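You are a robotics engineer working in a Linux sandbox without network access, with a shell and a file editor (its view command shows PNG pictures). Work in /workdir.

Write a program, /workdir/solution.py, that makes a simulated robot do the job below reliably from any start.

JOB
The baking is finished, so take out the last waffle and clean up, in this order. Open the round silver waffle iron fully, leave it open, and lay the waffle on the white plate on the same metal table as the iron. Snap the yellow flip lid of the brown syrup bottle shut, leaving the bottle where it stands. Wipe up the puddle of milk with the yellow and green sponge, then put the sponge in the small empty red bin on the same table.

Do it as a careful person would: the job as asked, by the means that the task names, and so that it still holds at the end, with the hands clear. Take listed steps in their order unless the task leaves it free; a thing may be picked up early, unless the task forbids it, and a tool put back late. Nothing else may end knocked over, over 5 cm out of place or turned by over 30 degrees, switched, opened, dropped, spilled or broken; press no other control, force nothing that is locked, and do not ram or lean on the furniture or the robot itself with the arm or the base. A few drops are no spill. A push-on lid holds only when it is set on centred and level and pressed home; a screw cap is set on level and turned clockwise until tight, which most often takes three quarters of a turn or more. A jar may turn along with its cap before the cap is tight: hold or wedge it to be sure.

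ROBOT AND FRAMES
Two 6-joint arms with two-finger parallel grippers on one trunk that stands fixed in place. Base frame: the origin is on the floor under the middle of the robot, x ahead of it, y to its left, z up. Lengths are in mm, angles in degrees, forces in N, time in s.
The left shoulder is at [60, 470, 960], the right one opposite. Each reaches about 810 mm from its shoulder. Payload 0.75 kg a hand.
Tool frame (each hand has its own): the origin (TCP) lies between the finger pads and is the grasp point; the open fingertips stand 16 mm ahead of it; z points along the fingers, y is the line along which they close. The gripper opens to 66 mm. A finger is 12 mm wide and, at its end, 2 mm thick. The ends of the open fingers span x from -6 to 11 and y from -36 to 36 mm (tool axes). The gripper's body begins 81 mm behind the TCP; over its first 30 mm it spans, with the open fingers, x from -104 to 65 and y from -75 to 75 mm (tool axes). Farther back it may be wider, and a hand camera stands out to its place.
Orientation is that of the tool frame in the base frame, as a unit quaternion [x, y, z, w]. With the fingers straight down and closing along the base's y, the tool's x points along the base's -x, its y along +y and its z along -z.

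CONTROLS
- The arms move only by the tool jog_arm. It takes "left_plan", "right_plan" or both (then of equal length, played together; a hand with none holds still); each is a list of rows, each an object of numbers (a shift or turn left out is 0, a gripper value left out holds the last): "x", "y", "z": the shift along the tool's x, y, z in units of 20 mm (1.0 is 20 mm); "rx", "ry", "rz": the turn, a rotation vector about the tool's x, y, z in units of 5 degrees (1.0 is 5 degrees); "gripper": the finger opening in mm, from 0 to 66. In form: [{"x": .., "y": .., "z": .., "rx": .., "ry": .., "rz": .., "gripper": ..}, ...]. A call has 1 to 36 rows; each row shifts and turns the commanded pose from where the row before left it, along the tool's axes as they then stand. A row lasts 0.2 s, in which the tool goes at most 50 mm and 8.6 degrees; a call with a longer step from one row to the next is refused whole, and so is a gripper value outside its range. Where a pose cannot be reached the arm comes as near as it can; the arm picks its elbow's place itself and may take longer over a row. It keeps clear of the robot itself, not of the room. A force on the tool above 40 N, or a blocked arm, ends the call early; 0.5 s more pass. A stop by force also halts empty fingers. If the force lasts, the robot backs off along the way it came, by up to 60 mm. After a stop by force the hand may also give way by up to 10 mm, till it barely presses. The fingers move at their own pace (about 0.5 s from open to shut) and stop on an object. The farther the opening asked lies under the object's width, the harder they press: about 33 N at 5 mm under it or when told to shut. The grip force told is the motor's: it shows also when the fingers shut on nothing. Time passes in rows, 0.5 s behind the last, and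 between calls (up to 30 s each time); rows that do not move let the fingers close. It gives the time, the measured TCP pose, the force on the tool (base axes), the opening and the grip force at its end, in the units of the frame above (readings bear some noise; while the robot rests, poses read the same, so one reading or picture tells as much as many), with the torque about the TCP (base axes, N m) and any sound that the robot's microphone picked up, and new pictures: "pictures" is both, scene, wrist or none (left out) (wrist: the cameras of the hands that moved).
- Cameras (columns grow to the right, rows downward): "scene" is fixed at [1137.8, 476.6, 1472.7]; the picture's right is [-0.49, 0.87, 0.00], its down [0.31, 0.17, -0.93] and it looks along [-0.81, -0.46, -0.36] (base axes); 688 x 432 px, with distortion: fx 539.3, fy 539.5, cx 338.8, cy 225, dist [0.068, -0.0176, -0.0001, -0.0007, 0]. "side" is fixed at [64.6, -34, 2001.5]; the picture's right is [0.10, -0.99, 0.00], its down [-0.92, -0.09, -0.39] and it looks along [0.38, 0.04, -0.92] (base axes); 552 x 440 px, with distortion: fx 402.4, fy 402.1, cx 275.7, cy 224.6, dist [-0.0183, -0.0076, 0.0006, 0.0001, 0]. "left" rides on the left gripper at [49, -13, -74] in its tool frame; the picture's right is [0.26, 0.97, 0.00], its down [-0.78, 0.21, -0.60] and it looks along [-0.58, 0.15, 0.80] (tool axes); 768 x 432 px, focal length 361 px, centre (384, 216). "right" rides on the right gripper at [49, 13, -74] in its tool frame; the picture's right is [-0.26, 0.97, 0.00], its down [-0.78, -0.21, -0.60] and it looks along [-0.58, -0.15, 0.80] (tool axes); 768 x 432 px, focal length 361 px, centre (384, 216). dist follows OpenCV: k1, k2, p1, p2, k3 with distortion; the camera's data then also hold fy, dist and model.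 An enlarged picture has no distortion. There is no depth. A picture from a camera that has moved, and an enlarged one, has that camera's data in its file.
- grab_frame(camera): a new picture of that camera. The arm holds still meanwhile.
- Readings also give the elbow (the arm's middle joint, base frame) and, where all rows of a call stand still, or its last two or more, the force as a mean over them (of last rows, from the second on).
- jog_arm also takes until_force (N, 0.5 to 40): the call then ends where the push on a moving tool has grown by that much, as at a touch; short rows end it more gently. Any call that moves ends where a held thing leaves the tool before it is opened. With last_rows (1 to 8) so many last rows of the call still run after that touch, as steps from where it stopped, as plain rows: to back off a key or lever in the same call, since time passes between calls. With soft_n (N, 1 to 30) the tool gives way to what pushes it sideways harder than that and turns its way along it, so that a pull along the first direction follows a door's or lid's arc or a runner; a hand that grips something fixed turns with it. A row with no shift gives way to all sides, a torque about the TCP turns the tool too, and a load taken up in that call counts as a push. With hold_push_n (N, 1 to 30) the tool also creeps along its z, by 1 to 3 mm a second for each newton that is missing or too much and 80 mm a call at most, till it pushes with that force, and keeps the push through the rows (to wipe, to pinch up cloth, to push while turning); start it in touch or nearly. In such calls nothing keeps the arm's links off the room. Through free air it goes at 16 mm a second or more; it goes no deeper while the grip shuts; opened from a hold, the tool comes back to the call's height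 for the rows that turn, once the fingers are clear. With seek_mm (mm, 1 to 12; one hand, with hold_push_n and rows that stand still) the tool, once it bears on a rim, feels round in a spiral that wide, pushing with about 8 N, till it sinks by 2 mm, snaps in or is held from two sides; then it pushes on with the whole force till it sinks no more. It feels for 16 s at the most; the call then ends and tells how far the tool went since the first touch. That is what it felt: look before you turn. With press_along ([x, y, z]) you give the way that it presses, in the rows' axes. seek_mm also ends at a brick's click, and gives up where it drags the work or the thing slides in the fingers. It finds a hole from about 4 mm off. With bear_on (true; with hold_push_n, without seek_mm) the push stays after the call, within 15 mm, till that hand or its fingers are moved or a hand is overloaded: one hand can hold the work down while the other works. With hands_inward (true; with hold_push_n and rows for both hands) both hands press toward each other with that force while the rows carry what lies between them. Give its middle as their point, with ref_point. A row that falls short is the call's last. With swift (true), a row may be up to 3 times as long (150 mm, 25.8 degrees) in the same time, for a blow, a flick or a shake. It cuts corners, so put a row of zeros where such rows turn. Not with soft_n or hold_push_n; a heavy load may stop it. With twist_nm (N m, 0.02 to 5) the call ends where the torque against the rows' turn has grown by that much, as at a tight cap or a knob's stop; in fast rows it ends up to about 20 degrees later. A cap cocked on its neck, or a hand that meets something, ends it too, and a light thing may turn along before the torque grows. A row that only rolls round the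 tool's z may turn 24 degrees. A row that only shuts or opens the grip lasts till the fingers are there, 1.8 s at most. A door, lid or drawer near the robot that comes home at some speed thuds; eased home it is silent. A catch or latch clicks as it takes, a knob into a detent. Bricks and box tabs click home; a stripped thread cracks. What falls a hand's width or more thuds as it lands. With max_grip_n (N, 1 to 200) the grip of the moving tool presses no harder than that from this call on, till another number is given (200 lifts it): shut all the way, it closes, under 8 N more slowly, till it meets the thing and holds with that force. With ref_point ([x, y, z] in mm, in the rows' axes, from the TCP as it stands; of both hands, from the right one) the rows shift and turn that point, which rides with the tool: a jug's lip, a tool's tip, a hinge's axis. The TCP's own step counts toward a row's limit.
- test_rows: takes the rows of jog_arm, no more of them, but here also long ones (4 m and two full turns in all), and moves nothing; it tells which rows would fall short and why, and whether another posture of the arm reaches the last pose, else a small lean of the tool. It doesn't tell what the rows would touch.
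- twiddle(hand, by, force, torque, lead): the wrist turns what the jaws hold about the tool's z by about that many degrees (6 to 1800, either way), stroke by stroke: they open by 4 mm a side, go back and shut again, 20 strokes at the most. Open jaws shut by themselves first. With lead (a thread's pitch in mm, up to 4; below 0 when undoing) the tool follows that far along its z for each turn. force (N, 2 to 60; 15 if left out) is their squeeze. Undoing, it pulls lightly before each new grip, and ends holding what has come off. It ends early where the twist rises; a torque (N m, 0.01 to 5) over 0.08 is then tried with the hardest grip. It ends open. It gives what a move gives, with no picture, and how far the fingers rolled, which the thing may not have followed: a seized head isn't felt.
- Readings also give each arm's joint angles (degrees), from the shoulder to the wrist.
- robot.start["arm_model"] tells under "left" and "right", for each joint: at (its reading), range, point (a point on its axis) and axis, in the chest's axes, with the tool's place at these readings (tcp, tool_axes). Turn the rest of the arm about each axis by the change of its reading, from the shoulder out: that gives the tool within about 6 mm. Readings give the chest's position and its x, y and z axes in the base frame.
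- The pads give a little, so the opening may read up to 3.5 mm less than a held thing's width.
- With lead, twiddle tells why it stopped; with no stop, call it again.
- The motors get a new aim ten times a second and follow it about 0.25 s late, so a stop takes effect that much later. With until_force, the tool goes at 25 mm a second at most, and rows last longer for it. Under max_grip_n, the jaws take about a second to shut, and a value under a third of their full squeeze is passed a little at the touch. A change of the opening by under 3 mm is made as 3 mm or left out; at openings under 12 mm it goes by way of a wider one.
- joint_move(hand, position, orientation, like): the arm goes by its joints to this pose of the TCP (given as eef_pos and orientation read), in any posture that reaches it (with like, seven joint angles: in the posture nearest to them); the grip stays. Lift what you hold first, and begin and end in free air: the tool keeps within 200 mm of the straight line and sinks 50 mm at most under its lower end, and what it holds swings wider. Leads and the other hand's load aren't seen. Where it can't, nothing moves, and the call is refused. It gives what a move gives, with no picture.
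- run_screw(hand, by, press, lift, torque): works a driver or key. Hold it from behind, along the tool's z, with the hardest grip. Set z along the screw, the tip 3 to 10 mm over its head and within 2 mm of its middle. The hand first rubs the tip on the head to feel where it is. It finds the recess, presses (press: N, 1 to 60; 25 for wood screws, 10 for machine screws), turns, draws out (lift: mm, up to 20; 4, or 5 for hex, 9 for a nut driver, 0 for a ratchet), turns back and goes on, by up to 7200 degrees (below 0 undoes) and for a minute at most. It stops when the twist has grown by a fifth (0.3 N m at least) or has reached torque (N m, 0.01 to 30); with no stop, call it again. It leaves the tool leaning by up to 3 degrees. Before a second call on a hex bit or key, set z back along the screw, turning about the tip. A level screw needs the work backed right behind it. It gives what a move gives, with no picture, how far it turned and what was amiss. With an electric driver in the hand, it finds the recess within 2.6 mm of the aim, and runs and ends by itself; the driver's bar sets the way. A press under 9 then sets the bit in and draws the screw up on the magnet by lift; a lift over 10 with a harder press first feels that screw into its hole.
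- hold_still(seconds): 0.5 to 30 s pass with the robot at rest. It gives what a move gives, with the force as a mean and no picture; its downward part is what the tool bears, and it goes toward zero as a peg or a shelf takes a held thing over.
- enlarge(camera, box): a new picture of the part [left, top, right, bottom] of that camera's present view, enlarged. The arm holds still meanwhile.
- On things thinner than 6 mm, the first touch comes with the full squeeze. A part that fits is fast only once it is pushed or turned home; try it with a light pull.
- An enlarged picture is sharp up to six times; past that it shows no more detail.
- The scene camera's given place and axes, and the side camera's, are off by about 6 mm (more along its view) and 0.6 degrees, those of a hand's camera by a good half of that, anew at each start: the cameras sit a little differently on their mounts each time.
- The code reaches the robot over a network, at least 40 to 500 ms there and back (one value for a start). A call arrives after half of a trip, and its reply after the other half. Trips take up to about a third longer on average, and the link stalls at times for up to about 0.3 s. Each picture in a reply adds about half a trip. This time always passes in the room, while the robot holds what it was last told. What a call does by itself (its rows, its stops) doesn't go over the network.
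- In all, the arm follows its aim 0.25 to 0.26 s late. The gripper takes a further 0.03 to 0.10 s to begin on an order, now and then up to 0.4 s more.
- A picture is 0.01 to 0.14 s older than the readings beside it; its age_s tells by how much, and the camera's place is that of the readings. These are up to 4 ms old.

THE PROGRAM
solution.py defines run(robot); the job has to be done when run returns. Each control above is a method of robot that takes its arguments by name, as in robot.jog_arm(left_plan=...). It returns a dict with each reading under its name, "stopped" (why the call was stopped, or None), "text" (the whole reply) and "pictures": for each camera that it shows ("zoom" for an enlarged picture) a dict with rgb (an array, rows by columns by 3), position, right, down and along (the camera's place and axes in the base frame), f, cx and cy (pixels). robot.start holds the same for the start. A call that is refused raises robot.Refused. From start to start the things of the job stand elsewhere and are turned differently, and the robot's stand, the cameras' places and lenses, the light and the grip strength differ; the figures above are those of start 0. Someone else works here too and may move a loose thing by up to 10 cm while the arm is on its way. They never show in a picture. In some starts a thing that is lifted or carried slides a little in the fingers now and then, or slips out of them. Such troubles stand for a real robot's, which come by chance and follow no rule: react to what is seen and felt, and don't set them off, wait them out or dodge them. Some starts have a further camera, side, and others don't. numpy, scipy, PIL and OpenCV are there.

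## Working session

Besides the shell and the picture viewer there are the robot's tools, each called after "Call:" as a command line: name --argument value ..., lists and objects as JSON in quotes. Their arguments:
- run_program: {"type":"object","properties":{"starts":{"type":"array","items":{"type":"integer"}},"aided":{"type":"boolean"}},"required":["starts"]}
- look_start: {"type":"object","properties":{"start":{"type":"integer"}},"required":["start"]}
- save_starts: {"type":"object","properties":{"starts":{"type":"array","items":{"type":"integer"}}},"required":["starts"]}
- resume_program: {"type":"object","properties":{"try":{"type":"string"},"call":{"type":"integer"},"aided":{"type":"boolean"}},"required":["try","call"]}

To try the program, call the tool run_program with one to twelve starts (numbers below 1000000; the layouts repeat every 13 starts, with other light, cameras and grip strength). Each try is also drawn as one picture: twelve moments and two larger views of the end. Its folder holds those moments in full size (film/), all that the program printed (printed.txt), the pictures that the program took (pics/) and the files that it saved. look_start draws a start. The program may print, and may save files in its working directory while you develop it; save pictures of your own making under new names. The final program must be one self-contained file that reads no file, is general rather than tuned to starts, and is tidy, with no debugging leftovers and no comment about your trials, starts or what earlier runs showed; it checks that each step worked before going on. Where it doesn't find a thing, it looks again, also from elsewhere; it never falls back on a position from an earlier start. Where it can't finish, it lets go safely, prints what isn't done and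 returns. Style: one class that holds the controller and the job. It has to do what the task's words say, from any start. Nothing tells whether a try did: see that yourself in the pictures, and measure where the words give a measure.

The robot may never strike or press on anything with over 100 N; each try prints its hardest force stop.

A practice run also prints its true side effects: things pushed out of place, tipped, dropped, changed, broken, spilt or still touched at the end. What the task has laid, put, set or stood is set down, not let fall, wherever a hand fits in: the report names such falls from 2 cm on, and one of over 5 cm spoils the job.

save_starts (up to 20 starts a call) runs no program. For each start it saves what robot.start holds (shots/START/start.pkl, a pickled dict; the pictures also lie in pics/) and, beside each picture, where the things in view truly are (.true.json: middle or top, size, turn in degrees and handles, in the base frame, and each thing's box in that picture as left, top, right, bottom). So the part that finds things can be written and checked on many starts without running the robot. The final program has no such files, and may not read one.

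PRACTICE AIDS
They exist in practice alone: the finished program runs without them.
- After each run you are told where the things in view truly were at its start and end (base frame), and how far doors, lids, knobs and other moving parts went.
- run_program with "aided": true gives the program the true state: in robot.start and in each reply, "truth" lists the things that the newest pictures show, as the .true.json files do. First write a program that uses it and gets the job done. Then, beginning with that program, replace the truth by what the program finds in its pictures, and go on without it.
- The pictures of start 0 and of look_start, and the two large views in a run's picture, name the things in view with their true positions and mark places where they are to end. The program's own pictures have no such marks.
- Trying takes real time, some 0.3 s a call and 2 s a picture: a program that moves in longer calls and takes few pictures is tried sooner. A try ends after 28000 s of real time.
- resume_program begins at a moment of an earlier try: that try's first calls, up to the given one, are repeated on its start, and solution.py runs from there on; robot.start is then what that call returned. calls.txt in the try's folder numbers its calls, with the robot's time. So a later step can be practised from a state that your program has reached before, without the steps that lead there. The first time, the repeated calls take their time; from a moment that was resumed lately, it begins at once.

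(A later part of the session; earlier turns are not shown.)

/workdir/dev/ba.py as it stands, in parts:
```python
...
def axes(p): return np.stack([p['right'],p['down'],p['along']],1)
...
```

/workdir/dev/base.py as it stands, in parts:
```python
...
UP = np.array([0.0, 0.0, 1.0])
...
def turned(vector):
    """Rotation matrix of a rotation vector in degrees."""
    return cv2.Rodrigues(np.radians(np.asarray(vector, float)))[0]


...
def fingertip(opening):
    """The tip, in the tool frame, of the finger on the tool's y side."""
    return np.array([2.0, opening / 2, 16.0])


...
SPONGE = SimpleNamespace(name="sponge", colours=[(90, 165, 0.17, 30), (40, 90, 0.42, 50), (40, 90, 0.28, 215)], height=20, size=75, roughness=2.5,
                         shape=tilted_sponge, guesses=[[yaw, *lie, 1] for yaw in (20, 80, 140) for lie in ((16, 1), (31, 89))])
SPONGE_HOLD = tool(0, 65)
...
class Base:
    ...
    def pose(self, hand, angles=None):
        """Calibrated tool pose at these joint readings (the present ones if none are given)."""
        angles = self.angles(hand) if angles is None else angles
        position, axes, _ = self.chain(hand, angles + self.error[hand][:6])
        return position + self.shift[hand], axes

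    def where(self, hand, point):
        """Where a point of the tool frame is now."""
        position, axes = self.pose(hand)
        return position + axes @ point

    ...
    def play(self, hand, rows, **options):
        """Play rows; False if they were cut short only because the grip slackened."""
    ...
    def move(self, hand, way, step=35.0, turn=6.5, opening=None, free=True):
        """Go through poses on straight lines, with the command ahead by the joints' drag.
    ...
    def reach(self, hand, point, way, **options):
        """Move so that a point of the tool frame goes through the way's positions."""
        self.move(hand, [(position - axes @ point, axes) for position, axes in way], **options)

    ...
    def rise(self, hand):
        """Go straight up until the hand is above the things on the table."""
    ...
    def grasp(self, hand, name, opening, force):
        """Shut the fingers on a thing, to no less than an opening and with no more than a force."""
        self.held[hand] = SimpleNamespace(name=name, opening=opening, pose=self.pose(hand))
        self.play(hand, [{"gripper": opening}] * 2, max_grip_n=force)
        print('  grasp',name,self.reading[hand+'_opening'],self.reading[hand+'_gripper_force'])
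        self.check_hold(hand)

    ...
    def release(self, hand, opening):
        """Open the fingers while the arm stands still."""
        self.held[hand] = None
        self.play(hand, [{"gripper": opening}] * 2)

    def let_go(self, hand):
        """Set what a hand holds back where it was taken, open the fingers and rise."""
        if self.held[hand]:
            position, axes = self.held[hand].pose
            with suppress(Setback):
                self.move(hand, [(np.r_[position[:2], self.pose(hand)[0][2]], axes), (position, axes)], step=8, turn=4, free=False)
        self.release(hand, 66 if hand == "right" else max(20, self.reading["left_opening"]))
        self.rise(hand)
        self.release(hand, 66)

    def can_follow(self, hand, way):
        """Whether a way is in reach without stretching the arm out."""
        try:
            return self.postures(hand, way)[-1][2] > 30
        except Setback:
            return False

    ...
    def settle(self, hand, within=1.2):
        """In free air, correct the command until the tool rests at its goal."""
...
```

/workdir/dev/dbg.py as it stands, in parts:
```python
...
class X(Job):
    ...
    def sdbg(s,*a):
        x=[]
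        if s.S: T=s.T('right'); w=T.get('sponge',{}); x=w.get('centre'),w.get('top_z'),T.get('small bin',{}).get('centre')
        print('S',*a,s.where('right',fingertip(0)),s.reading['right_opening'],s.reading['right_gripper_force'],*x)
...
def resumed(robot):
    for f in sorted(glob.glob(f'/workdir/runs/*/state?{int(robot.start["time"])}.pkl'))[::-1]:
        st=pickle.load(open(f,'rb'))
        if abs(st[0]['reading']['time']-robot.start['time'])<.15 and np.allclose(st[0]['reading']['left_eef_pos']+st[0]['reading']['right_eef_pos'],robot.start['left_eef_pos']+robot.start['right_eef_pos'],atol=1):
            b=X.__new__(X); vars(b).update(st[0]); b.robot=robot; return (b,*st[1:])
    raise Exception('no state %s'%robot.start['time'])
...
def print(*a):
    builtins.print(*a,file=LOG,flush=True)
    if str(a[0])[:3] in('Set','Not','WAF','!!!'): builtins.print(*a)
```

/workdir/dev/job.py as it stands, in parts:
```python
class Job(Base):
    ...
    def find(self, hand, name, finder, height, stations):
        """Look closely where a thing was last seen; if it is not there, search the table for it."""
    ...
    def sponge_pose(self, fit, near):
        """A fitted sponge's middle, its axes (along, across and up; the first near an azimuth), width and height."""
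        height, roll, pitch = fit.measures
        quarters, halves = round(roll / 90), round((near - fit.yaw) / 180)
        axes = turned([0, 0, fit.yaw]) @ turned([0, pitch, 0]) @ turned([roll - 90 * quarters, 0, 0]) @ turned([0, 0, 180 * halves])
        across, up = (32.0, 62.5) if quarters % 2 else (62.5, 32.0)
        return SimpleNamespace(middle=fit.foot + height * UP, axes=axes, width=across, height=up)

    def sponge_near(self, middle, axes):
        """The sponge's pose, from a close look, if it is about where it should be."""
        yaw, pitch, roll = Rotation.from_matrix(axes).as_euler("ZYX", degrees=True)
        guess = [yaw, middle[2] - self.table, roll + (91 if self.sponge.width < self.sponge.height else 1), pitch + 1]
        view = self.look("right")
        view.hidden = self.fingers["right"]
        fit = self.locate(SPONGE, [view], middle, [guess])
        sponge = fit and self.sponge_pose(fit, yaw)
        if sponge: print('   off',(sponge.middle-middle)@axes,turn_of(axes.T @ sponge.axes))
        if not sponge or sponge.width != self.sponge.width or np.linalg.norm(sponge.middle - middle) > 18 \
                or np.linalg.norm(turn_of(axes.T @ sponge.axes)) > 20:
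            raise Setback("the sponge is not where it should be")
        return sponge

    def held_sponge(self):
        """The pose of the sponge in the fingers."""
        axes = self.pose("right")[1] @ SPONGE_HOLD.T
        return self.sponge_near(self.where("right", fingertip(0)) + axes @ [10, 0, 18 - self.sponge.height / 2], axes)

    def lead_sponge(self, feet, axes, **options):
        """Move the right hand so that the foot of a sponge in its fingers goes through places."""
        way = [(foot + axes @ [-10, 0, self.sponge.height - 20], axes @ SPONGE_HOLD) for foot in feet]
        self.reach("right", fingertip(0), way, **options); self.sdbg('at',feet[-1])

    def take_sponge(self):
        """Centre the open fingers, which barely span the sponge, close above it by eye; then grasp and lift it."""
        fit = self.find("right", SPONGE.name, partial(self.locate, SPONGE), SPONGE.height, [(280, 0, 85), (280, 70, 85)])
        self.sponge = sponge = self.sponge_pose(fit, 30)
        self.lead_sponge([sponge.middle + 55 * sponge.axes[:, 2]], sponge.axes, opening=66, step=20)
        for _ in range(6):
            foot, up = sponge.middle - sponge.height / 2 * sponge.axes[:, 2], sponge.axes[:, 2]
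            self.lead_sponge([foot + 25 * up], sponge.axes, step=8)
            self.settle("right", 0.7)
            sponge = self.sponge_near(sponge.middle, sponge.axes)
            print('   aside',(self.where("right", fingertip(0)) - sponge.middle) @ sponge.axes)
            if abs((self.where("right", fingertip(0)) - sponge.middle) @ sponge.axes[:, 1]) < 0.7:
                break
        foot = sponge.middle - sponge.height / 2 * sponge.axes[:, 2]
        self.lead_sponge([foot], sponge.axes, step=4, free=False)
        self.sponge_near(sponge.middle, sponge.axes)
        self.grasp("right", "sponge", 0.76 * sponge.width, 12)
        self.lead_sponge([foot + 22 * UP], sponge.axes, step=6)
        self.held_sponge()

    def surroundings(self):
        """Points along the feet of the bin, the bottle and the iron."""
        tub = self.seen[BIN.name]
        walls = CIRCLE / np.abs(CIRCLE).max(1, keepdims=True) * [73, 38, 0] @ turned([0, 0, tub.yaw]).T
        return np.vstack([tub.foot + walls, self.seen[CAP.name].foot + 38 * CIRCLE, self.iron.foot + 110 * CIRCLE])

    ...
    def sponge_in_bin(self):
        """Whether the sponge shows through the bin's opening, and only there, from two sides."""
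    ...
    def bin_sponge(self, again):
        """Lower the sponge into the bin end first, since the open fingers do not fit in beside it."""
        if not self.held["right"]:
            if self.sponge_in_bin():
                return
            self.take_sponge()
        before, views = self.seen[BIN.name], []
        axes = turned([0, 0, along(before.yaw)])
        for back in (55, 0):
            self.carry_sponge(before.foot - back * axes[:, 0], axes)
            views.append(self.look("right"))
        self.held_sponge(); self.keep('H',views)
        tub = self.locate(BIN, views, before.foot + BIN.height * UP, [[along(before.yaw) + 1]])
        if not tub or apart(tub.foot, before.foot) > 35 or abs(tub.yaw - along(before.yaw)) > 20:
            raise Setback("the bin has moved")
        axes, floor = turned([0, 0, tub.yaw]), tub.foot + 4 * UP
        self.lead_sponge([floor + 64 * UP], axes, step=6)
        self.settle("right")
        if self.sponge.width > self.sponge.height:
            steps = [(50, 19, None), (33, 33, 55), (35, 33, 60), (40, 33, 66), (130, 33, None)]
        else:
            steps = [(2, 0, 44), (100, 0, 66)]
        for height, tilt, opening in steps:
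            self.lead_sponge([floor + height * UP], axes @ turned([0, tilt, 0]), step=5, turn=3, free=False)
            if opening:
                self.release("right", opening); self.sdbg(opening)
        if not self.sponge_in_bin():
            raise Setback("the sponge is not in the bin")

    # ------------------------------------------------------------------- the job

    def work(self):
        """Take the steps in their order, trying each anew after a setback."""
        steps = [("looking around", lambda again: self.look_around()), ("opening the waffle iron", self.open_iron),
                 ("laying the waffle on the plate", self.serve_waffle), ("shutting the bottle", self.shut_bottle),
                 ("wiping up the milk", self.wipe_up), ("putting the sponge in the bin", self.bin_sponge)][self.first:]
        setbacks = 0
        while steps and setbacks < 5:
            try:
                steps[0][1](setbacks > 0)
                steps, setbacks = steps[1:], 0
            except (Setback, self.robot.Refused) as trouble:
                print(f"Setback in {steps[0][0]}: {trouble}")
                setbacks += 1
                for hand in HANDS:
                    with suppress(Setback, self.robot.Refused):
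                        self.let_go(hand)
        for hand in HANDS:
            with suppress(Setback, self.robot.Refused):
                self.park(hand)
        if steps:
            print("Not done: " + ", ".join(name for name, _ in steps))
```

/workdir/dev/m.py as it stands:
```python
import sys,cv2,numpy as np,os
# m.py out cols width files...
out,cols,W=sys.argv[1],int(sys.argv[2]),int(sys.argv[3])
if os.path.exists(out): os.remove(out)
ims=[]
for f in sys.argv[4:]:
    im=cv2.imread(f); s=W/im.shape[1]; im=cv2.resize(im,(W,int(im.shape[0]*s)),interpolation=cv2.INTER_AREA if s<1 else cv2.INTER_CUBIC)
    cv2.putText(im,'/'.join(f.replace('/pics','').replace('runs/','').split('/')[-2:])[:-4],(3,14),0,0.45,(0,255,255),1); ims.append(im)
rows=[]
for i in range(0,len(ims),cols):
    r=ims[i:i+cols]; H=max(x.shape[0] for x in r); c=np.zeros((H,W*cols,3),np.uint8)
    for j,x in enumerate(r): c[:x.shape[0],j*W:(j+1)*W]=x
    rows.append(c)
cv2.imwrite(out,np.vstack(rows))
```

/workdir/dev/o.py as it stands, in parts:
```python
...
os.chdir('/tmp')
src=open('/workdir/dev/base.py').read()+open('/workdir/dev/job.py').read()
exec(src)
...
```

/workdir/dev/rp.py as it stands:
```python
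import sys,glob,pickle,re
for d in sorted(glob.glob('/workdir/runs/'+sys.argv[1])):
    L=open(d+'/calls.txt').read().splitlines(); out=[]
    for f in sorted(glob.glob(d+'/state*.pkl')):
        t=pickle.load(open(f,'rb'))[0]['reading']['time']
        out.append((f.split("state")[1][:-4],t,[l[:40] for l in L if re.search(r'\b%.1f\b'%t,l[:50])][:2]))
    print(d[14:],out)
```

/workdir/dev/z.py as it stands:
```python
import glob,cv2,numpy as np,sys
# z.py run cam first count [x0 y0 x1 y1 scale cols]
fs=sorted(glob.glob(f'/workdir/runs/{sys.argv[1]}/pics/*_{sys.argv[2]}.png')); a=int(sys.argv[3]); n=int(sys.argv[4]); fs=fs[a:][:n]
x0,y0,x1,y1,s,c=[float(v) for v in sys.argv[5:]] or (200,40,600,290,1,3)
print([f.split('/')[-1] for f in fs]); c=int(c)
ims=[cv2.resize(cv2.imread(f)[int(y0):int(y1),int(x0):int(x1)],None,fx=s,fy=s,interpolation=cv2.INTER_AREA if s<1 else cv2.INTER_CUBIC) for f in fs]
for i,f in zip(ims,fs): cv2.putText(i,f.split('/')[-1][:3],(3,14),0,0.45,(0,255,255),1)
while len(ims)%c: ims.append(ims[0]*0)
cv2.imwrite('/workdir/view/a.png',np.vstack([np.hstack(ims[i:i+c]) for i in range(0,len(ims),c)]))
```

Call:
resume_program --try "034_start100" --call 169 --aided true

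```text
start 100: the program ran to its end; ended at 561 s after 214 calls; force stops 0; side effects: sponge was laid on the spill, not wiped over it; picture: runs/040_start100/film.png
truly, at the start (base frame, mm): waffle iron lid middle [480.0, -100.0, 925.0], turned to -0.0 degrees (shut 0.0, open 100.0); side plate middle [423.0, 150.0, 860.0], turned 163.0 degrees; maple flavour bottle flip lid middle [340.0, -164.0, 1037.0], turned to 70.0 degrees (shut 0.0, open 150.0); sponge middle [370.0, -360.0, 866.0]; red bin top [502.0, -316.0, 854.0], turned -177.0 degrees; maple flavour bottle middle [340.0, -180.0, 933.0], turned 0.0 degrees; small bin middle [502.0, -316.0, 878.0], turned -177.0 degrees
truly, at the end (base frame, mm): waffle iron lid middle [647.0, -100.0, 1028.0], turned to 100.0 degrees (shut 0.0, open 100.0); waffle middle [420.0, 146.0, 866.0]; side plate middle [424.0, 148.0, 860.0], turned 164.0 degrees; maple flavour bottle flip lid middle [340.0, -180.0, 1021.0], turned to -0.0 degrees (shut 0.0, open 150.0); sponge middle [366.0, -366.0, 866.0]; red bin top [502.0, -316.0, 854.0], turned -177.0 degrees; maple flavour bottle middle [340.0, -180.0, 933.0], turned 0.0 degrees; small bin middle [502.0, -316.0, 878.0], turned -177.0 degrees; waffle iron middle [485.0, -100.0, 876.0], turned -90.0 degrees; front pull cord middle [611.0, -32.0, 956.0]
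truly, parts that move: waffle iron lid turns from 0 (shut) to 100 (open) degrees: -0 at the start, -0 to 100 on the way, 100 at the end; maple flavour bottle flip lid turns from 0 (shut) to 150 (open) degrees: 70 at the start, -0 to 70 on the way, -0 at the end
Setback the sponge is not in the fingers
Setback the sponge is not in the fingers
Setback the sponge is not in the fingers
Setback the sponge is not in the fingers
Setback the sponge is not in the fingers
Setback the sponge is not in the fingers
Setback the sponge is not in the fingers
Setback the sponge is not where it should be
```

```bash
cd /workdir && grep -v "^   sponge" runs/040*/log.txt | cut -c1-170
```

```text
--- 56 0
   off [-0.8  0.3  0.3] [0.5 2.3 0.1]
  above [ 352.7 -362.3  889.7] [370.0, -360.0, 866.0] 882.0 55.9 0.1
  half [ 350.  -363.8  877.5] [370.0, -360.0, 866.0] 882.0 56.1 0.2
  down [ 351.8 -362.9  868.4] [370.0, -359.0, 865.0] 883.0 56.4 0.8
  grasp sponge 47.6 3.0
STOP stopped in row 4 (right hand): the held thing left the tool; the comma 47.1 0.5  296.7
Setback the sponge is not in the fingers
--- 56 2
   off [-0.7  0.6 -0.1] [-0.3  2.  -0.1]
  above [ 350.6 -360.5  889.1] [369.0, -359.0, 866.0] 882.0 55.9 0.0
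  half [ 351.6 -359.7  876.2] [369.0, -359.0, 866.0] 882.0 56.1 0.5
  down [ 353.1 -358.6  867.7] [370.0, -359.0, 865.0] 883.0 56.1 1.2
  grasp sponge 47.6 2.5
Setback the sponge is not in the fingers
--- 56 -3
   off [-0.6  0.6 -0.5] [ 0.6  1.6 -0.3]
  above [ 347.9 -367.7  889.1] [367.0, -362.0, 866.0] 882.0 55.9 0.1
  half [ 348.9 -367.2  876.2] [367.0, -361.0, 866.0] 882.0 55.9 0.2
  down [ 350.6 -366.7  867.5] [368.0, -361.0, 865.0] 883.0 56.1 1.1
STOP stopped in row 2 (right hand): the held thing left the tool; the comma 47.4 2.6  368.2
  grasp sponge 47.4 2.6
Setback the sponge is not in the fingers
--- 52 3
   off [-0.7  0.5 -0.6] [ 0.7  1.5 -0.2]
  above [ 346.6 -366.2  889. ] [366.0, -364.0, 866.0] 882.0 51.5 0.0
  half [ 346.9 -365.8  877.6] [366.0, -364.0, 866.0] 882.0 51.5 0.2
  down [ 349.6 -365.9  868.7] [367.0, -364.0, 865.0] 883.0 51.8 0.5
  grasp sponge 47.1 2.0
Setback the sponge is not in the fingers
--- 52 -4
   off [-0.5  1.  -0.5] [-0.1  1.4 -0.3]
  above [ 347.9 -372.6  889.4] [366.0, -364.0, 866.0] 882.0 53.8 0.1
  half [ 347.  -372.1  876.7] [366.0, -364.0, 866.0] 882.0 51.1 0.5
  down [ 349.6 -372.2  868.4] [367.0, -364.0, 865.0] 883.0 51.1 0.6
  grasp sponge 47.6 1.6
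Setback the sponge is not in the fingers
--- 59 2
   off [-0.4  0.9 -0.8] [ 1.2  1.5 -0.2]
  above [ 345.9 -369.   889.3] [365.0, -366.0, 866.0] 882.0 59.1 0.0
  half [ 345.8 -369.9  876.7] [365.0, -366.0, 866.0] 882.0 59.1 0.1
  down [ 347.5 -368.6  867.7] [365.0, -365.0, 865.0] 883.0 59.3 1.2
STOP stopped in row 2 (right hand): the held thing left the tool; the comma 46.9 3.2  474.4
  grasp sponge 46.9 3.2
Setback the sponge is not in the fingers
--- 56 4
   off [-0.5  0.8 -0.7] [ 0.6  1.4 -0.2]
  above [ 345.7 -366.2  890.4] [364.0, -365.0, 866.0] 882.0 56.1 0.0
  half [ 345.4 -365.8  876.5] [364.0, -365.0, 866.0] 882.0 56.1 0.4
  down [ 347.4 -366.4  868. ] [365.0, -365.0, 865.0] 883.0 56.4 0.3
  grasp sponge 46.7 1.9
Setback the sponge is not in the fingers
--- 56 -5
   off [-0.9  1.  -0.5] [-0.2  1.4 -0.4]
  above [ 345.1 -373.4  888.9] [364.0, -364.0, 866.0] 882.0 55.9 0.1
  half [ 344.8 -373.2  876.7] [364.0, -364.0, 866.0] 883.0 56.1 0.1
  down [ 347.2 -371.2  867.1] [364.0, -363.0, 866.0] 886.0 56.1 0.2
  grasp sponge 46.7 3.0
  lift [ 343.5 -373.2  883.9] [362.0, -364.0, 875.0] 901.0 46.5 1.4
   off [  0.3   4.5 -10. ] [-23.5  -1.   -3.2]
Setback the sponge is not where it should be
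```

```bash
cd /workdir
python3 dev/rp.py '039_start10[48]' | cut -c1-700; cat > dev/e12.py <<'E'
def run(robot):
    s,=resumed(robot); s.sdbg=lambda *a:0
    def tr(tag):
        print(' ',tag,(s.where('right',fingertip(0))-sp.middle)@sp.axes-[0,0,16],s.reading['right_opening'],s.reading['right_gripper_force'])
    for ny in (20,60,90,-20,40,0,75,-35,30,10):
      try:
        fit = s.find("right", SPONGE.name, partial(s.locate, SPONGE), SPONGE.height, [(280, 0, 85), (280, 70, 85)])
        s.sponge = sp = s.sponge_pose(fit, 30)
        print('---',round(fit.yaw))
        if sp.width<40: print('standing'); return
        s.lead_sponge([sp.middle + 55 * UP,sp.middle+18*UP], sp.axes, opening=66, step=15)
        sp=s.sponge_near(sp.middle,sp.axes); foot=sp.middle-16*UP
        side=np.sign(sp.axes[:,1]@(sp.middle-s.iron.foot))
        def beside(out,up,lean): return sp.middle+sp.axes@[-10,side*out,16+up], sp.axes@turned([-lean*side,0,0])@SPONGE_HOLD
        s.reach('right',fingertip(66*side),[beside(38,8,13),beside(38,-3.5,13)],step=4,turn=3); s.settle('right')
        s.reach('right',fingertip(66*side),[beside(31,-3.5,13),beside(23,-3.5,0)],step=2,turn=2,free=False); tr('in'); s.sponge_near(sp.middle,sp.axes)
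        s.play('right',[{'gripper':58}]*2)
        foot=foot-10*side*sp.axes[:,1]
        s.lead_sponge([foot],sp.axes,step=4,free=False); tr('down'); s.sponge_near(sp.middle,sp.axes)
        s.grasp('right','sponge',47.5,12)
        s.lead_sponge([foot+22*UP],sp.axes,step=6); s.held_sponge()
        ax=turned([0,0,ny]); home=np.array([355,-345,s.table])
        s.lead_sponge([home+22*UP,home+2*UP],ax,step=6); s.release('right',66); s.rise('right')
      except Setback as e:
        print('Setback',e); s.let_go('right')
E
dev/mk e12
```

```text
039_start104 [('A102', 102.2, ['71 102.2 s jog_arm']), ('L221', 221.2, ['136 221.2 s hold_still']), ('S258', 258.9, ['161 258.9 s hold_still']), ('S310', 310.9, ['201 310.9 s hold_still']), ('S347', 347.2, ['228 347.2 s hold_still']), ('S404', 404.2, ['272 404.2 s hold_still']), ('S458', 458.1, ['312 458.1 s hold_still']), ('W145', 145.3, ['93 145.3 s hold_still'])]
039_start108 [('A92', 92.5, ['71 92.5 s jog_arm']), ('L211', 211.8, ['144 211.8 s hold_still']), ('S248', 248.2, ['171 248.2 s hold_still']), ('S290', 290.8, ['210 290.8 s hold_still']), ('S332', 332.8, ['242 332.8 s hold_still']), ('S398', 398.2, ['301 398.2 s hold_still']), ('S440', 440.4, ['332 440.4 s hold_still']), ('W135', 135.2, ['97 135.2 s hold_still'])]
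```

Call:
resume_program --try "039_start108" --call 171

```text
start 108: the program ran to its end; ended at 788 s after 463 calls; force stops 0; side effects: sponge is still touched; sponge was laid on the spill, not wiped over it; picture: runs/041_start108/film.png
truly, at the start (base frame, mm): waffle iron lid middle [480.0, -100.0, 925.0], turned to -0.0 degrees (shut 0.0, open 100.0); side plate middle [395.0, 70.0, 860.0], turned -90.0 degrees; maple flavour bottle flip lid middle [340.0, -164.0, 1037.0], turned to 70.0 degrees (shut 0.0, open 150.0); sponge middle [361.0, -354.0, 866.0]; red bin top [505.0, -310.0, 854.0], turned -90.0 degrees; maple flavour bottle middle [340.0, -180.0, 933.0], turned 0.0 degrees; small bin middle [505.0, -310.0, 878.0], turned -90.0 degrees
truly, at the end (base frame, mm): waffle iron lid middle [647.0, -100.0, 1027.0], turned to 100.0 degrees (shut 0.0, open 100.0); waffle middle [392.0, 69.0, 866.0]; side plate middle [395.0, 67.0, 860.0], turned -90.0 degrees; maple flavour bottle flip lid middle [340.0, -180.0, 1021.0], turned to -0.0 degrees (shut 0.0, open 150.0); sponge middle [292.0, -224.0, 1125.0]; red bin top [505.0, -310.0, 854.0], turned -90.0 degrees; maple flavour bottle middle [340.0, -180.0, 933.0], turned 0.0 degrees; waffle iron middle [485.0, -100.0, 876.0], turned -90.0 degrees; small bin middle [505.0, -310.0, 878.0], turned -90.0 degrees; front pull cord middle [609.0, -19.0, 958.0]; browning dial middle [674.0, -100.0, 1012.0], turned to 0.0 degrees (shut 0.0, open 240.0); rear pull cord middle [610.0, -7.0, 959.0]
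truly, parts that move: waffle iron lid turns from 0 (shut) to 100 (open) degrees: -0 at the start, -0 to 100 on the way, 100 at the end; maple flavour bottle flip lid turns from 0 (shut) to 150 (open) degrees: 70 at the start, -0 to 70 on the way, -0 at the end; browning dial turns from 0 (shut) to 240 (open) degrees: 0 at the start, 0 to 0 on the way, 0 at the end
Setback the sponge was not found
Setback the sponge was not found
Setback the sponge was not found
Setback the sponge was not found
Setback the sponge was not found
Setback the sponge was not found
Setback the sponge was not found
Setback the sponge was not found
Setback the sponge was not found
```

```bash
cd /workdir && grep -v "^   sponge" runs/041*/log.txt | tr -s ' ' | tr '\n' ' ' | sed 's/---/\n/g'
```

```text
 -10  off [-0.6 0.6 0.1] [-1. 2.1 -0.3]  in [-10.1 12.9 -3.9] 66.0 0.1  off [ 2.1 11. -0.6] [ 0.4 0. -6.3]  down [ -8.9 14.6 -19.3] 58.4 1.6  off [ 3. 12.1 -1.7] [ 0.4 -2.2 -4.9]  grasp sponge 47.9 4.9 STOP stopped in row 4 (right hand): the held thing left the tool; the comma 47.5 2.9 280.0  off [ 0.9 0.2 -14.6] [6.8 4.9 1.7] Setback the sponge was not found Setback the sponge was not found Setback the sponge was not found Setback the sponge was not found Setback the sponge was not found Setback the sponge was not found  resync right [ 5.3 6.6 -3.6] Setback the sponge was not found Setback the sponge was not found Setback the sponge was not found 
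```

```bash
cd /workdir && python3 dev/z.py 041_start108 right 2 6 0 0 768 432 0.55 3
```

```text
['212_right.png', '221_right.png', '226_right.png', '231_right.png', '239_right.png', '242_right.png']
```

View /workdir/view/a.png

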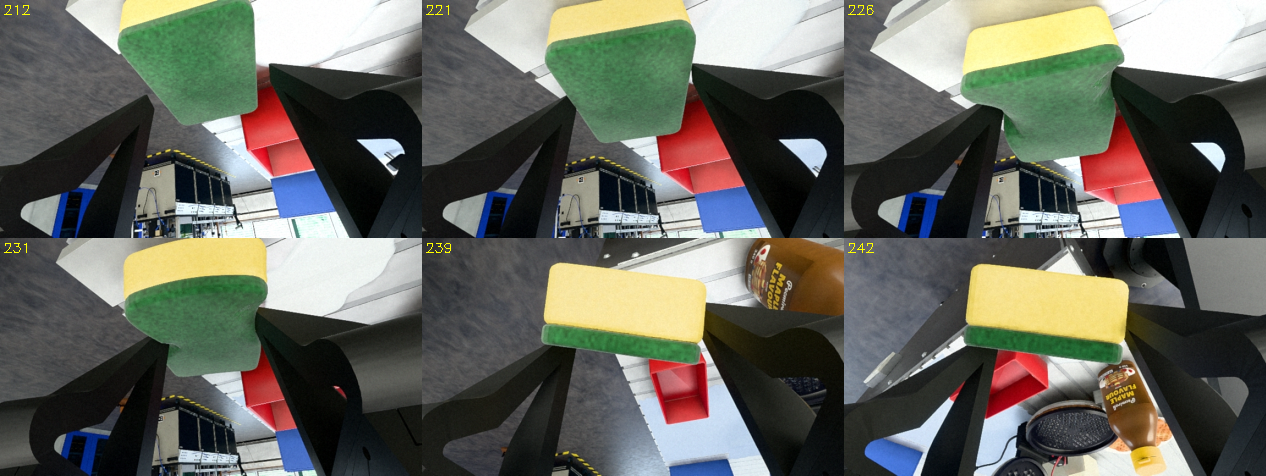

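```bash
cd /workdir && python3 - <<'E'
s=open('dev/e12.py').read()
s=s.replace('''tr('in'); s.sponge_near(sp.middle,sp.axes)
        s.play('right',[{'gripper':58}]*2)
''','''tr('in'); s.sponge_near(sp.middle-10*side*sp.axes[:,1],sp.axes)
''').replace("tr('down'); s.sponge_near(sp.middle,","tr('down'); s.sponge_near(foot+16*UP,").replace("s.let_go('right')","s.let_go('right')\n        if 'found' in str(e): return")
open('dev/e12.py','w').write(s)
E
dev/mk e12
```

```text
(no output)
```

Call:
resume_program --try "039_start108" --call 171

```text
start 108: the program ran to its end; ended at 512 s after 194 calls; force stops 0; side effects: sponge is still touched; picture: runs/042_start108/film.png
truly, at the start (base frame, mm): waffle iron lid middle [480.0, -100.0, 925.0], turned to -0.0 degrees (shut 0.0, open 100.0); side plate middle [395.0, 70.0, 860.0], turned -90.0 degrees; maple flavour bottle flip lid middle [340.0, -164.0, 1037.0], turned to 70.0 degrees (shut 0.0, open 150.0); sponge middle [361.0, -354.0, 866.0]; red bin top [505.0, -310.0, 854.0], turned -90.0 degrees; maple flavour bottle middle [340.0, -180.0, 933.0], turned 0.0 degrees; small bin middle [505.0, -310.0, 878.0], turned -90.0 degrees
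truly, at the end (base frame, mm): waffle iron lid middle [647.0, -100.0, 1027.0], turned to 100.0 degrees (shut 0.0, open 100.0); waffle middle [392.0, 69.0, 866.0]; side plate middle [395.0, 67.0, 860.0], turned -90.0 degrees; maple flavour bottle flip lid middle [340.0, -180.0, 1021.0], turned to -0.0 degrees (shut 0.0, open 150.0); sponge middle [296.0, -221.0, 1133.0]; red bin top [505.0, -310.0, 854.0], turned -90.0 degrees; maple flavour bottle middle [340.0, -180.0, 933.0], turned 0.0 degrees; waffle iron middle [485.0, -100.0, 876.0], turned -90.0 degrees; small bin middle [505.0, -310.0, 878.0], turned -90.0 degrees; front pull cord middle [609.0, -19.0, 958.0]; browning dial middle [674.0, -100.0, 1012.0], turned to 0.0 degrees (shut 0.0, open 240.0); rear pull cord middle [610.0, -7.0, 959.0]
truly, parts that move: waffle iron lid turns from 0 (shut) to 100 (open) degrees: -0 at the start, -0 to 100 on the way, 100 at the end; maple flavour bottle flip lid turns from 0 (shut) to 150 (open) degrees: 70 at the start, -0 to 70 on the way, -0 at the end; browning dial turns from 0 (shut) to 240 (open) degrees: 0 at the start, 0 to 0 on the way, 0 at the end
Setback the sponge is not where it should be
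Setback the sponge was not found
```

```bash
cd /workdir && grep -v "^   sponge" runs/042*/log.txt | tr -s ' ' | tr '\n' ' ' | sed 's/---/\n/g'
```

```text
 170  off [-1. 0.5 0.4] [-0.8 2.2 0. ]  in [-9.8 13.6 -3.9] 66.0 0.0  off [3.6 2.6 0.1] [ 0.5 0.1 -4.8]  down [-10.1 13.6 -21.1] 66.0 0.0  off [ 3.3 2.3 -1.3] [ 0.3 1.3 -4.4]  grasp sponge 48.2 5.1  off [ 9.3 -2.7 -5.6] [-8.5 -9.6 -2.5] 
 15  off [-0.4 -0.3 0.7] [-1.8 2.7 -0.1]  in [-7.4 12.9 -3.8] 66.0 0.0  off [ 4.1 1.6 -0.2] [ 0.5 0.1 -2.5]  down [ -9.2 14.6 -22. ] 66.0 0.1  off [ 4.5 3.5 -1.2] [ 0.2 1.1 -3.5]  grasp sponge 48.2 5.0  off [ 7.7 -1.4 -2.8] [ 4.4 -1.6 -1.4] 
 57  off [-0.6 -1.3 0.9] [-1.5 2.3 -0.6]  in [-7.1 12.1 -6.2] 66.0 0.1  off [ 1.5 0.9 -0.3] [-0.1 0.3 -2.4]  down [ -4.7 12. -20.7] 66.0 0.1  off [ 1.5 1.1 -1.4] [ 1.4 1. -2.8]  grasp sponge 48.2 5.1  off [-2.1 -1.2 -3. ] [ 6.4 2.3 -1.8] 
 90  off [-0.7 -1.3 0.1] [-0.7 0.4 0. ]  in [ -8.5 -11.3 -3.7] 66.0 0.0  off [ 1.5 0. -0.2] [0.2 0. 3.5]  down [ -6.8 -11.3 -20.6] 66.0 0.0  off [ 1.4 -0.7 -1.8] [0.4 1.4 2.6]  grasp sponge 48.2 4.8  off [ 0. 0.2 -3.4] [ 5.4 -0.5 2. ] 
 154  off [-1.1 0.6 0.7] [-2.3 1.5 -0.4]  in [-10.1 14.4 -3.3] 66.0 0.0  off [ 2.8 2.4 -0.6] [ 0.2 0. -6.6]  down [-10.6 14. -20.5] 66.0 0.0  off [ 2.4 1.8 -0.4] [ 3.9 -1.7 -6.6]  grasp sponge 48.5 4.8  off [ 2.8 2.5 -10.3] [13.3 14.6 2.9] Setback the sponge is not where it should be Setback the sponge was not found 
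```

```bash
cd /workdir && python3 - <<'E'
s=open('dev/job.py').read()
a=s.index('    def take_sponge('); b=s.index('    def surroundings(')
s=s[:a]+'''    def straddle(self, sponge):
        """Get the fingertips, which barely span the sponge, past its edges: one pushes it while the other comes down."""
        side = np.sign(sponge.axes[:, 1] @ (sponge.middle - self.iron.foot))

        def beside(outward, up, lean):
            return (sponge.middle + sponge.axes @ [-10, side * outward, 16 + up],
                    sponge.axes @ turned([-side * lean, 0, 0]) @ SPONGE_HOLD)

        self.reach("right", fingertip(66 * side), [beside(38, 8, 13), beside(38, -3.5, 13)], step=4, turn=3)
        self.settle("right")
        self.reach("right", fingertip(66 * side), [beside(32.5, -3.5, 13), beside(26, -3.5, 0)], step=2, turn=2, free=False)
        return self.sponge_near(sponge.middle - 8 * side * sponge.axes[:, 1], sponge.axes)

    def take_sponge(self):
        """Grasp the sponge across its width, or across its thickness if it stands on its side, and lift it."""
        fit = self.find("right", SPONGE.name, partial(self.locate, SPONGE), SPONGE.height, [(280, 0, 85), (280, 70, 85)])
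        self.sponge = sponge = self.sponge_pose(fit, 30)
        self.lead_sponge([sponge.foot + 70 * UP, sponge.foot + 34 * sponge.axes[:, 2]], sponge.axes, opening=66, step=15)
        sponge = self.sponge_near(sponge.middle, sponge.axes)
        if sponge.flat:
            sponge = self.straddle(sponge)
        self.lead_sponge([sponge.foot], sponge.axes, step=3, free=False)
        self.sponge_near(sponge.middle, sponge.axes)
        self.grasp("right", "sponge", 0.76 * sponge.width, 12)
        self.lead_sponge([sponge.foot + 22 * UP], sponge.axes, step=6)
        self.held_sponge()

    def shed_sponge(self):
        """Open the fingers; a sponge that stays wedged in them is squeezed until it rolls over and comes free."""
        for _ in range(4):
            self.release("right", 66)
            self.play("right", [{"gripper": 22}] * 10, max_grip_n=20)
            print('  shed',self.reading["right_opening"],self.reading["right_gripper_force"])
            if self.reading["right_gripper_force"] < 1.5:
                break

'''+s[b:]
s=s.replace('''        across, up = (32.0, 62.5) if quarters % 2 else (62.5, 32.0)
        return SimpleNamespace(middle=fit.foot + height * UP, axes=axes, width=across, height=up)''','''        flat, middle = quarters % 2 == 0, fit.foot + height * UP
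        across, up = (62.5, 32.0) if flat else (32.0, 62.5)
        return SimpleNamespace(middle=middle, foot=middle - up / 2 * axes[:, 2], axes=axes, flat=flat, width=across, height=up)''')
s=s.replace('(91 if self.sponge.width < self.sponge.height else 1)','(1 if self.sponge.flat else 91)').replace('sponge.width != self.sponge.width','sponge.flat != self.sponge.flat')
a=s.index('        if self.sponge.width > self.sponge.height:'); b=s.index('        if not self.sponge_in_bin():\n            raise')
s=s[:a]+'''        if self.sponge.flat:
            self.lead_sponge([floor + 50 * UP], axes @ turned([0, 19, 0]), step=5, turn=3, free=False)
            for height, opening in ((33, 55), (35, 60), (40, 66)):
                self.lead_sponge([floor + height * UP], axes @ turned([0, 33, 0]), step=5, turn=3, free=False)
                self.release("right", opening); self.sdbg(opening)
            self.shed_sponge()
        else:
            self.lead_sponge([floor + 2 * UP], axes, step=5, free=False)
            self.release("right", 44)
        self.rise("right")
        self.release("right", 66)
'''+s[b:]
s=s.replace('''    # ------------------------------------------------------------------- the job
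''','''    # ------------------------------------------------------------------- the job

    def let_go(self, hand):
        """Set what a hand holds back where it was taken, open the fingers and rise."""
        if self.held[hand]:
            position, axes = self.held[hand].pose
            with suppress(Setback):
                self.move(hand, [(np.r_[position[:2], self.pose(hand)[0][2]], axes), (position, axes)], step=8, turn=4, free=False)
        self.release(hand, 66 if hand == "right" else max(20, self.reading["left_opening"]))
        position, axes = self.pose(hand)
        if hand == "right" and self.sponge and position[2] < self.table + 50:
            self.move(hand, [(position + 25 * UP, axes)], step=4, free=False)
            self.shed_sponge()
        self.rise(hand)
        self.release(hand, 66)
''')
open('dev/job.py','w').write(s)
s=open('dev/base.py').read()
a=s.index('    def let_go('); b=s.index('    def can_follow(')
s=s[:a]+s[b:]
open('dev/base.py','w').write(s)
E
cat > dev/e12.py <<'E'
def run(robot):
    s,=resumed(robot); s.sdbg=lambda *a:0
    for ny in (20,60,90,-20,40,0,75,-35,30,10):
      try:
        print('---'); s.take_sponge()
        ax=turned([0,0,ny]); home=np.array([355,-345,s.table])
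        s.lead_sponge([home+22*UP,home+2*UP],ax,step=6); s.held['right']=None; s.let_go('right')
      except Setback as e:
        print('Setback',e); s.let_go('right')
        if 'found' in str(e): return
    s.first=4; s.work()
E
dev/mk e12
```

```text
(no output)
```

Call:
resume_program --try "039_start108" --call 171

```text
start 108: the program crashed; ended at 765 s after 334 calls; force stops 0; side effects: none; picture: runs/043_start108/film.png
truly, at the start (base frame, mm): waffle iron lid middle [480.0, -100.0, 925.0], turned to -0.0 degrees (shut 0.0, open 100.0); side plate middle [395.0, 70.0, 860.0], turned -90.0 degrees; maple flavour bottle flip lid middle [340.0, -164.0, 1037.0], turned to 70.0 degrees (shut 0.0, open 150.0); sponge middle [361.0, -354.0, 866.0]; red bin top [505.0, -310.0, 854.0], turned -90.0 degrees; maple flavour bottle middle [340.0, -180.0, 933.0], turned 0.0 degrees; small bin middle [505.0, -310.0, 878.0], turned -90.0 degrees
truly, at the end (base frame, mm): waffle iron lid middle [647.0, -100.0, 1027.0], turned to 100.0 degrees (shut 0.0, open 100.0); waffle middle [392.0, 69.0, 866.0]; side plate middle [395.0, 67.0, 860.0], turned -90.0 degrees; maple flavour bottle flip lid middle [340.0, -180.0, 1021.0], turned to -0.0 degrees (shut 0.0, open 150.0); sponge middle [354.0, -321.0, 866.0]; red bin top [507.0, -309.0, 854.0], turned -91.0 degrees; maple flavour bottle middle [340.0, -180.0, 933.0], turned 0.0 degrees; small bin middle [507.0, -309.0, 878.0], turned -91.0 degrees; waffle iron middle [485.0, -100.0, 876.0], turned -90.0 degrees; browning dial middle [674.0, -100.0, 1012.0], turned to 0.0 degrees (shut 0.0, open 240.0); front pull cord middle [609.0, -19.0, 958.0]; rear pull cord middle [610.0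, -7.0, 959.0]; paper towel middle [728.0, -290.0, 850.0], its own corners [[558.0, -180.0, 850.0], [558.0, -400.0, 850.0], [898.0, -400.0, 850.0], [898.0, -180.0, 850.0]], 100% lying open
truly, parts that move: waffle iron lid turns from 0 (shut) to 100 (open) degrees: -0 at the start, -0 to 100 on the way, 100 at the end; maple flavour bottle flip lid turns from 0 (shut) to 150 (open) degrees: 70 at the start, -0 to 70 on the way, -0 at the end; browning dial turns from 0 (shut) to 240 (open) degrees: 0 at the start, 0 to 0 on the way, 0 at the end
Setback the sponge is not where it should be
Traceback (most recent call last):
  File "solution.py", line 1046, in run
    s.first=4; s.work()
               ~~~~~~^^
  File "solution.py", line 994, in work
    steps[0][1](setbacks > 0)
    ~~~~~~~~~~~^^^^^^^^^^^^^^
  File "solution.py", line 909, in wipe_up
    self.keep('S')
    ~~~~~~~~~^^^^^
  File "solution.py", line 1024, in keep
    pickle.dump(({k:v for k,v in vars(s).items() if k!='robot'},*extra),open(f'state{name}{int(s.reading["time"])}.pkl','wb'))
    ~~~~~~~~~~~^^^^^^^^^^^^^^^^^^^^^^^^^^^^^^^^^^^^^^^^^^^^^^^^^^^^^^^^^^^^^^^^^^^^^^^^^^^^^^^^^^^^^^^^^^^^^^^^^^^^^^^^^^^^^^^
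AttributeError: Can't get local object 'run.<locals>.<lambda>'
```

```bash
cd /workdir && grep -v "^   sponge" runs/043*/log.txt | tr -s ' ' | tr '\n' ' ' | sed 's/---/\n/g'
```

```text
  off [-0.5 0.6 -0.2] [-1. 1.7 -0.2]  off [ 1.7 0.9 -0.3] [ 0.5 0.2 -4.1]  off [2.6 2. 1.6] [ 6.8 -1. -6.6]  grasp sponge 48.2 5.2  off [ 2.8 0.4 -8.4] [17.3 13.7 -0.6] Setback the sponge is not where it should be  shed 21.1 0.7 
  off [-0.8 0.3 0.4] [-1.2 0.3 -0.6]  off [ 2. 1. -0.6] [-0. 0.5 -5.2]  off [-0.4 3.8 -0.7] [ 1.2 0.4 -2.3]  grasp sponge 48.2 5.0  off [ 3.3 -0.6 -1.7] [ 7.2 -0.5 0.4]  shed 21.4 0.1 
  off [-0.9 -1. 0.2] [-1.6 1.7 -0.6]  off [ 1.5 -0.6 -0.2] [ 0.8 0.2 -2.2]  off [ 1.1 2.4 -1.9] [0.4 2.2 0.9]  grasp sponge 48.2 4.8  off [-1.3 -0.6 -1.4] [ 3.3 -0.8 0.3] STOP stopped in row 1 (right hand): the held thing left the tool; the comma 21.4 3.7 394.4  shed 21.4 3.7  shed 22.4 0.1 
  off [-0.9 -1.1 0.4] [-1.1 1.1 -0.1]  off [ 0.3 2.8 -0.6] [ 0.1 -0.1 2.7]  off [ 0.3 -0.1 -2.1] [-0.1 3. -1.3]  grasp sponge 48.2 5.1  off [ 4.8 -1.2 -5.3] [ 2. 2.3 -0.1]  shed 20.5 0.4 
  off [-1.2 0.1 2. ] [-3.2 2.1 -0.4]  off [ 1.1 -1.2 -0.5] [ 0.2 0.3 -3. ]  off [-0.1 1.7 -1. ] [ 0.1 0.8 -1. ]  grasp sponge 48.2 5.3  off [ 3.8 -0.3 -2.6] [ 5.7 -1.8 1. ]  shed 21.4 0.1 
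  off [-0.5 -0.8 0.2] [ 0.7 2.5 -0.5]  off [ 1.3 -2.1 -0.1] [-0.7 0.2 -2.4]  off [-0.1 -0.1 -1.9] [ 1.5 1.9 -0.3]  grasp sponge 48.5 5.3  off [ 6.4 -0.3 -3. ] [ 3.2 -0.4 0.4]  shed 21.1 0.0 
  off [0.3 0.4 0.2] [0. 2.4 0. ]  off [ 3. -1.4 -0.2] [-0. 0.4 -1.8]  off [ 1.1 1.6 -0.7] [0.4 0.6 0.1]  grasp sponge 48.2 4.2  off [ 5.1 -0.1 -4.6] [ 5.3 -1.1 1.6]  shed 22.8 3.5  shed 20.8 0.2 
  off [-0.7 -0.4 1.5] [ 0.2 2.9 -0.5]  off [-0.1 3.2 -0.4] [ 0.5 -0. 2. ]  off [-0.1 1.2 -2.4] [ 0.3 3.1 -1. ]  grasp sponge 48.2 4.9  off [ 4.1 -1.3 -4.4] [ 1.9 1.7 -0.5] STOP stopped in row 2 (right hand): the held thing left the tool; the comma 21.1 3.2 651.9  shed 21.1 3.2  shed 21.8 0.0 
  off [-1.7 0. 1.9] [-4.1 1.6 -0.6]  off [ 0.1 -1.8 -0.4] [ 0.1 -0. -4.8]  off [ 0.3 2.8 -1. ] [ 0.4 0.5 -1. ]  grasp sponge 47.9 5.2  off [ 3.3 -0.6 -4.1] [ 5.8 -1.8 0.3]  shed 21.8 2.5  shed 22.4 0.1 
  off [-0.5 -1.3 0.2] [-4.8 2.5 -1.3]  off [ 1. -2.7 -0.5] [ 0.1 0.3 -2.9]  off [-0.1 -0.1 -1.5] [0.6 2.2 0.3]  grasp sponge 48.5 5.3  off [ 5.7 -0.6 -3.6] [3.7 0.4 1.1]  shed 22.4 0.0  bin [ 509.1 -300.1 -0. ] 172 1.0 0.5 
```

```bash
cd /workdir
sed -n 7,48p runs/039_start104/log.txt | cut -c1-100 | tr '\n' '|'; echo; for n in 103 105 106 107 108; do echo $n; grep "grasp waffle\|waffle \[\|plate \[\|left hand" runs/039_start$n/log.txt | cut -c1-100 | sed 's/stopped in row.*comman//' | tr -s ' '| tr '\n' '|'; echo; done; python3 dev/m.py view/a.png 4 320 runs/039_start104/film/*.png; ls runs/039_start104/film
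```

```text
   plate [392.  68.] 0.79 0.3|   waffle [ 489.4 -100.3    1.6   53.7] 387 0.94 1.19|W -85.0 60.0 r -86 z 65 40.0 0.2|W -85.0 24.0 r -86 z 19 40.0 0.0|W -81.0 -2.0 r -79 z 5 39.6 0.1|W -66 -3 r -66 z -1 40.0 0.0|W -56 -2 r -57 z 0 40.0 0.1|W -56 -2 r -57 z 0 29.2 0.2|W -56 -2 r -56 z 0 19.2 0.4|  grasp waffle 8.9 4.6|STOP stopped in row 3 (left hand): the held thing left the tool; the comman 5.9 4.7  163.8|W -58 16 r -59 z 12 5.9 4.5|W -80 24 r -82 z 21 5.5 4.1|W -136 24 r -136 z 22 5.5 4.8|W -139 17 r -138 z 10 37.7 0.1|W -146 9 r -146 z 3 65.9 0.1|W -93 -8 r -93 z -8 65.9 0.0|W -59 -8 r -60 z -16 65.9 0.0|W -58 -1 r -58 z -4 49.6 0.0|W -57 7 r -59 z 5 33.7 0.0|W -57 12 r -58 z 11 19.2 1.1|  grasp waffle 8.5 6.5|W -52 60 r -53 z 58 8.1 5.8|W -44 138 r -46 z 136 8.1 4.8|W 2 170 r 1 z 168 8.1 4.6|W 2 125 r 1 z 118 8.1 5.0|W -18 95 r -19 z 89 8.1 5.1|W -42 60 r -43 z 58 8.1 5.2|W -53 30 r -54 z 25 8.1 5.1|W -53 19 r -54 z 14 8.1 5.1|W -57 14 r -57 z 10 34.0 0.1|W -70 15 r -70 z 13 34.0 0.1|W -84 20 r -83 z 19 34.0 0.1|W -98 29 r -98 z 27 34.0 0.0|W -115 70 r -115 z 69 34.0 0.0|W -120 150 r -121 z 149 65.9 0.0|   waffle [392.7  57.    3.6  29.8] 378 0.84 2.3|   plate [408. 132.] 0.16 0.14|   bottle [ 338.7 -179.8   89.4   69. ] 227 1.0 0.28|   bottle [ 338.8 -179.6   92.5   -3.3] 169 1.0 0.22|   bin [ 512.2 -327.6    2.9] 173 1.0 0.42|   sponge [ 353.2 -369.6   18.5   18.     1.1   -0.1] 232 1.0 0.4|
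103
 plate [430. 142.] 0.98 0.3| waffle [ 491.7 -100.4 1. 55. ] 392 0.93 1.27| grasp waffle 11.8 2.3|STOP 5.3 2.3 155.2| grasp waffle 8.7 6.7| waffle [429.6 137.7 0.6 23.4] 367 0.95 1.23| plate [434. 136.] 0.88 0.24|
105
 plate [416. 184.] 0.86 0.28| waffle [ 493.2 -101.7 -0.3 54. ] 384 0.95 1.32| grasp waffle 8.3 4.7|STOP 6.0 2.4 171.0|STOP 1.8 22.0 172.1| grasp waffle 9.9 5.1|STOP 8.6 4.6 193.4|STOP 12.5 6.8 208.3| waffle [405.8 191.3 -1.7 18.1] 376 0.92 1.73| plate [414. 186.] 0.82 0.29|
106
 plate [394. 190.] 0.86 0.27| waffle [ 491. -104.2 -1. 52.8] 382 0.95 1.2| grasp waffle 11.0 2.6| grasp waffle 8.0 7.6| waffle [396.6 186.4 2.9 22.6] 360 0.94 1.38| plate [398. 186.] 0.89 0.2|
107
 plate [408. 192.] 0.76 0.25| waffle [490.6 -97.9 2.3 54.2] 390 0.95 1.37| grasp waffle 8.8 5.0|STOP 6.0 4.5 147.9| grasp waffle 8.8 6.3| waffle [408.5 188.8 -5.2 21.8] 367 0.94 1.27| plate [410. 190.] 0.83 0.21|
108
 plate [394. 80.] 0.76 0.21| waffle [488.6 -91. 0.8 53.9] 383 0.93 1.09| grasp waffle 8.9 4.3|STOP 5.9 4.6 155.6| grasp waffle 10.2 4.2|STOP 7.3 4.6 178.0| waffle [390.9 78.5 0.4 21.6] 369 0.95 1.25| plate [394. 78.] 0.76 0.17|
00_0s.png
01_23s.png
02_55s.png
03_81s.png
04_115s.png
05_144s.png
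06_172s.png
07_216s.png
08_273s.png
09_340s.png
10_422s.png
11_509s.png
```

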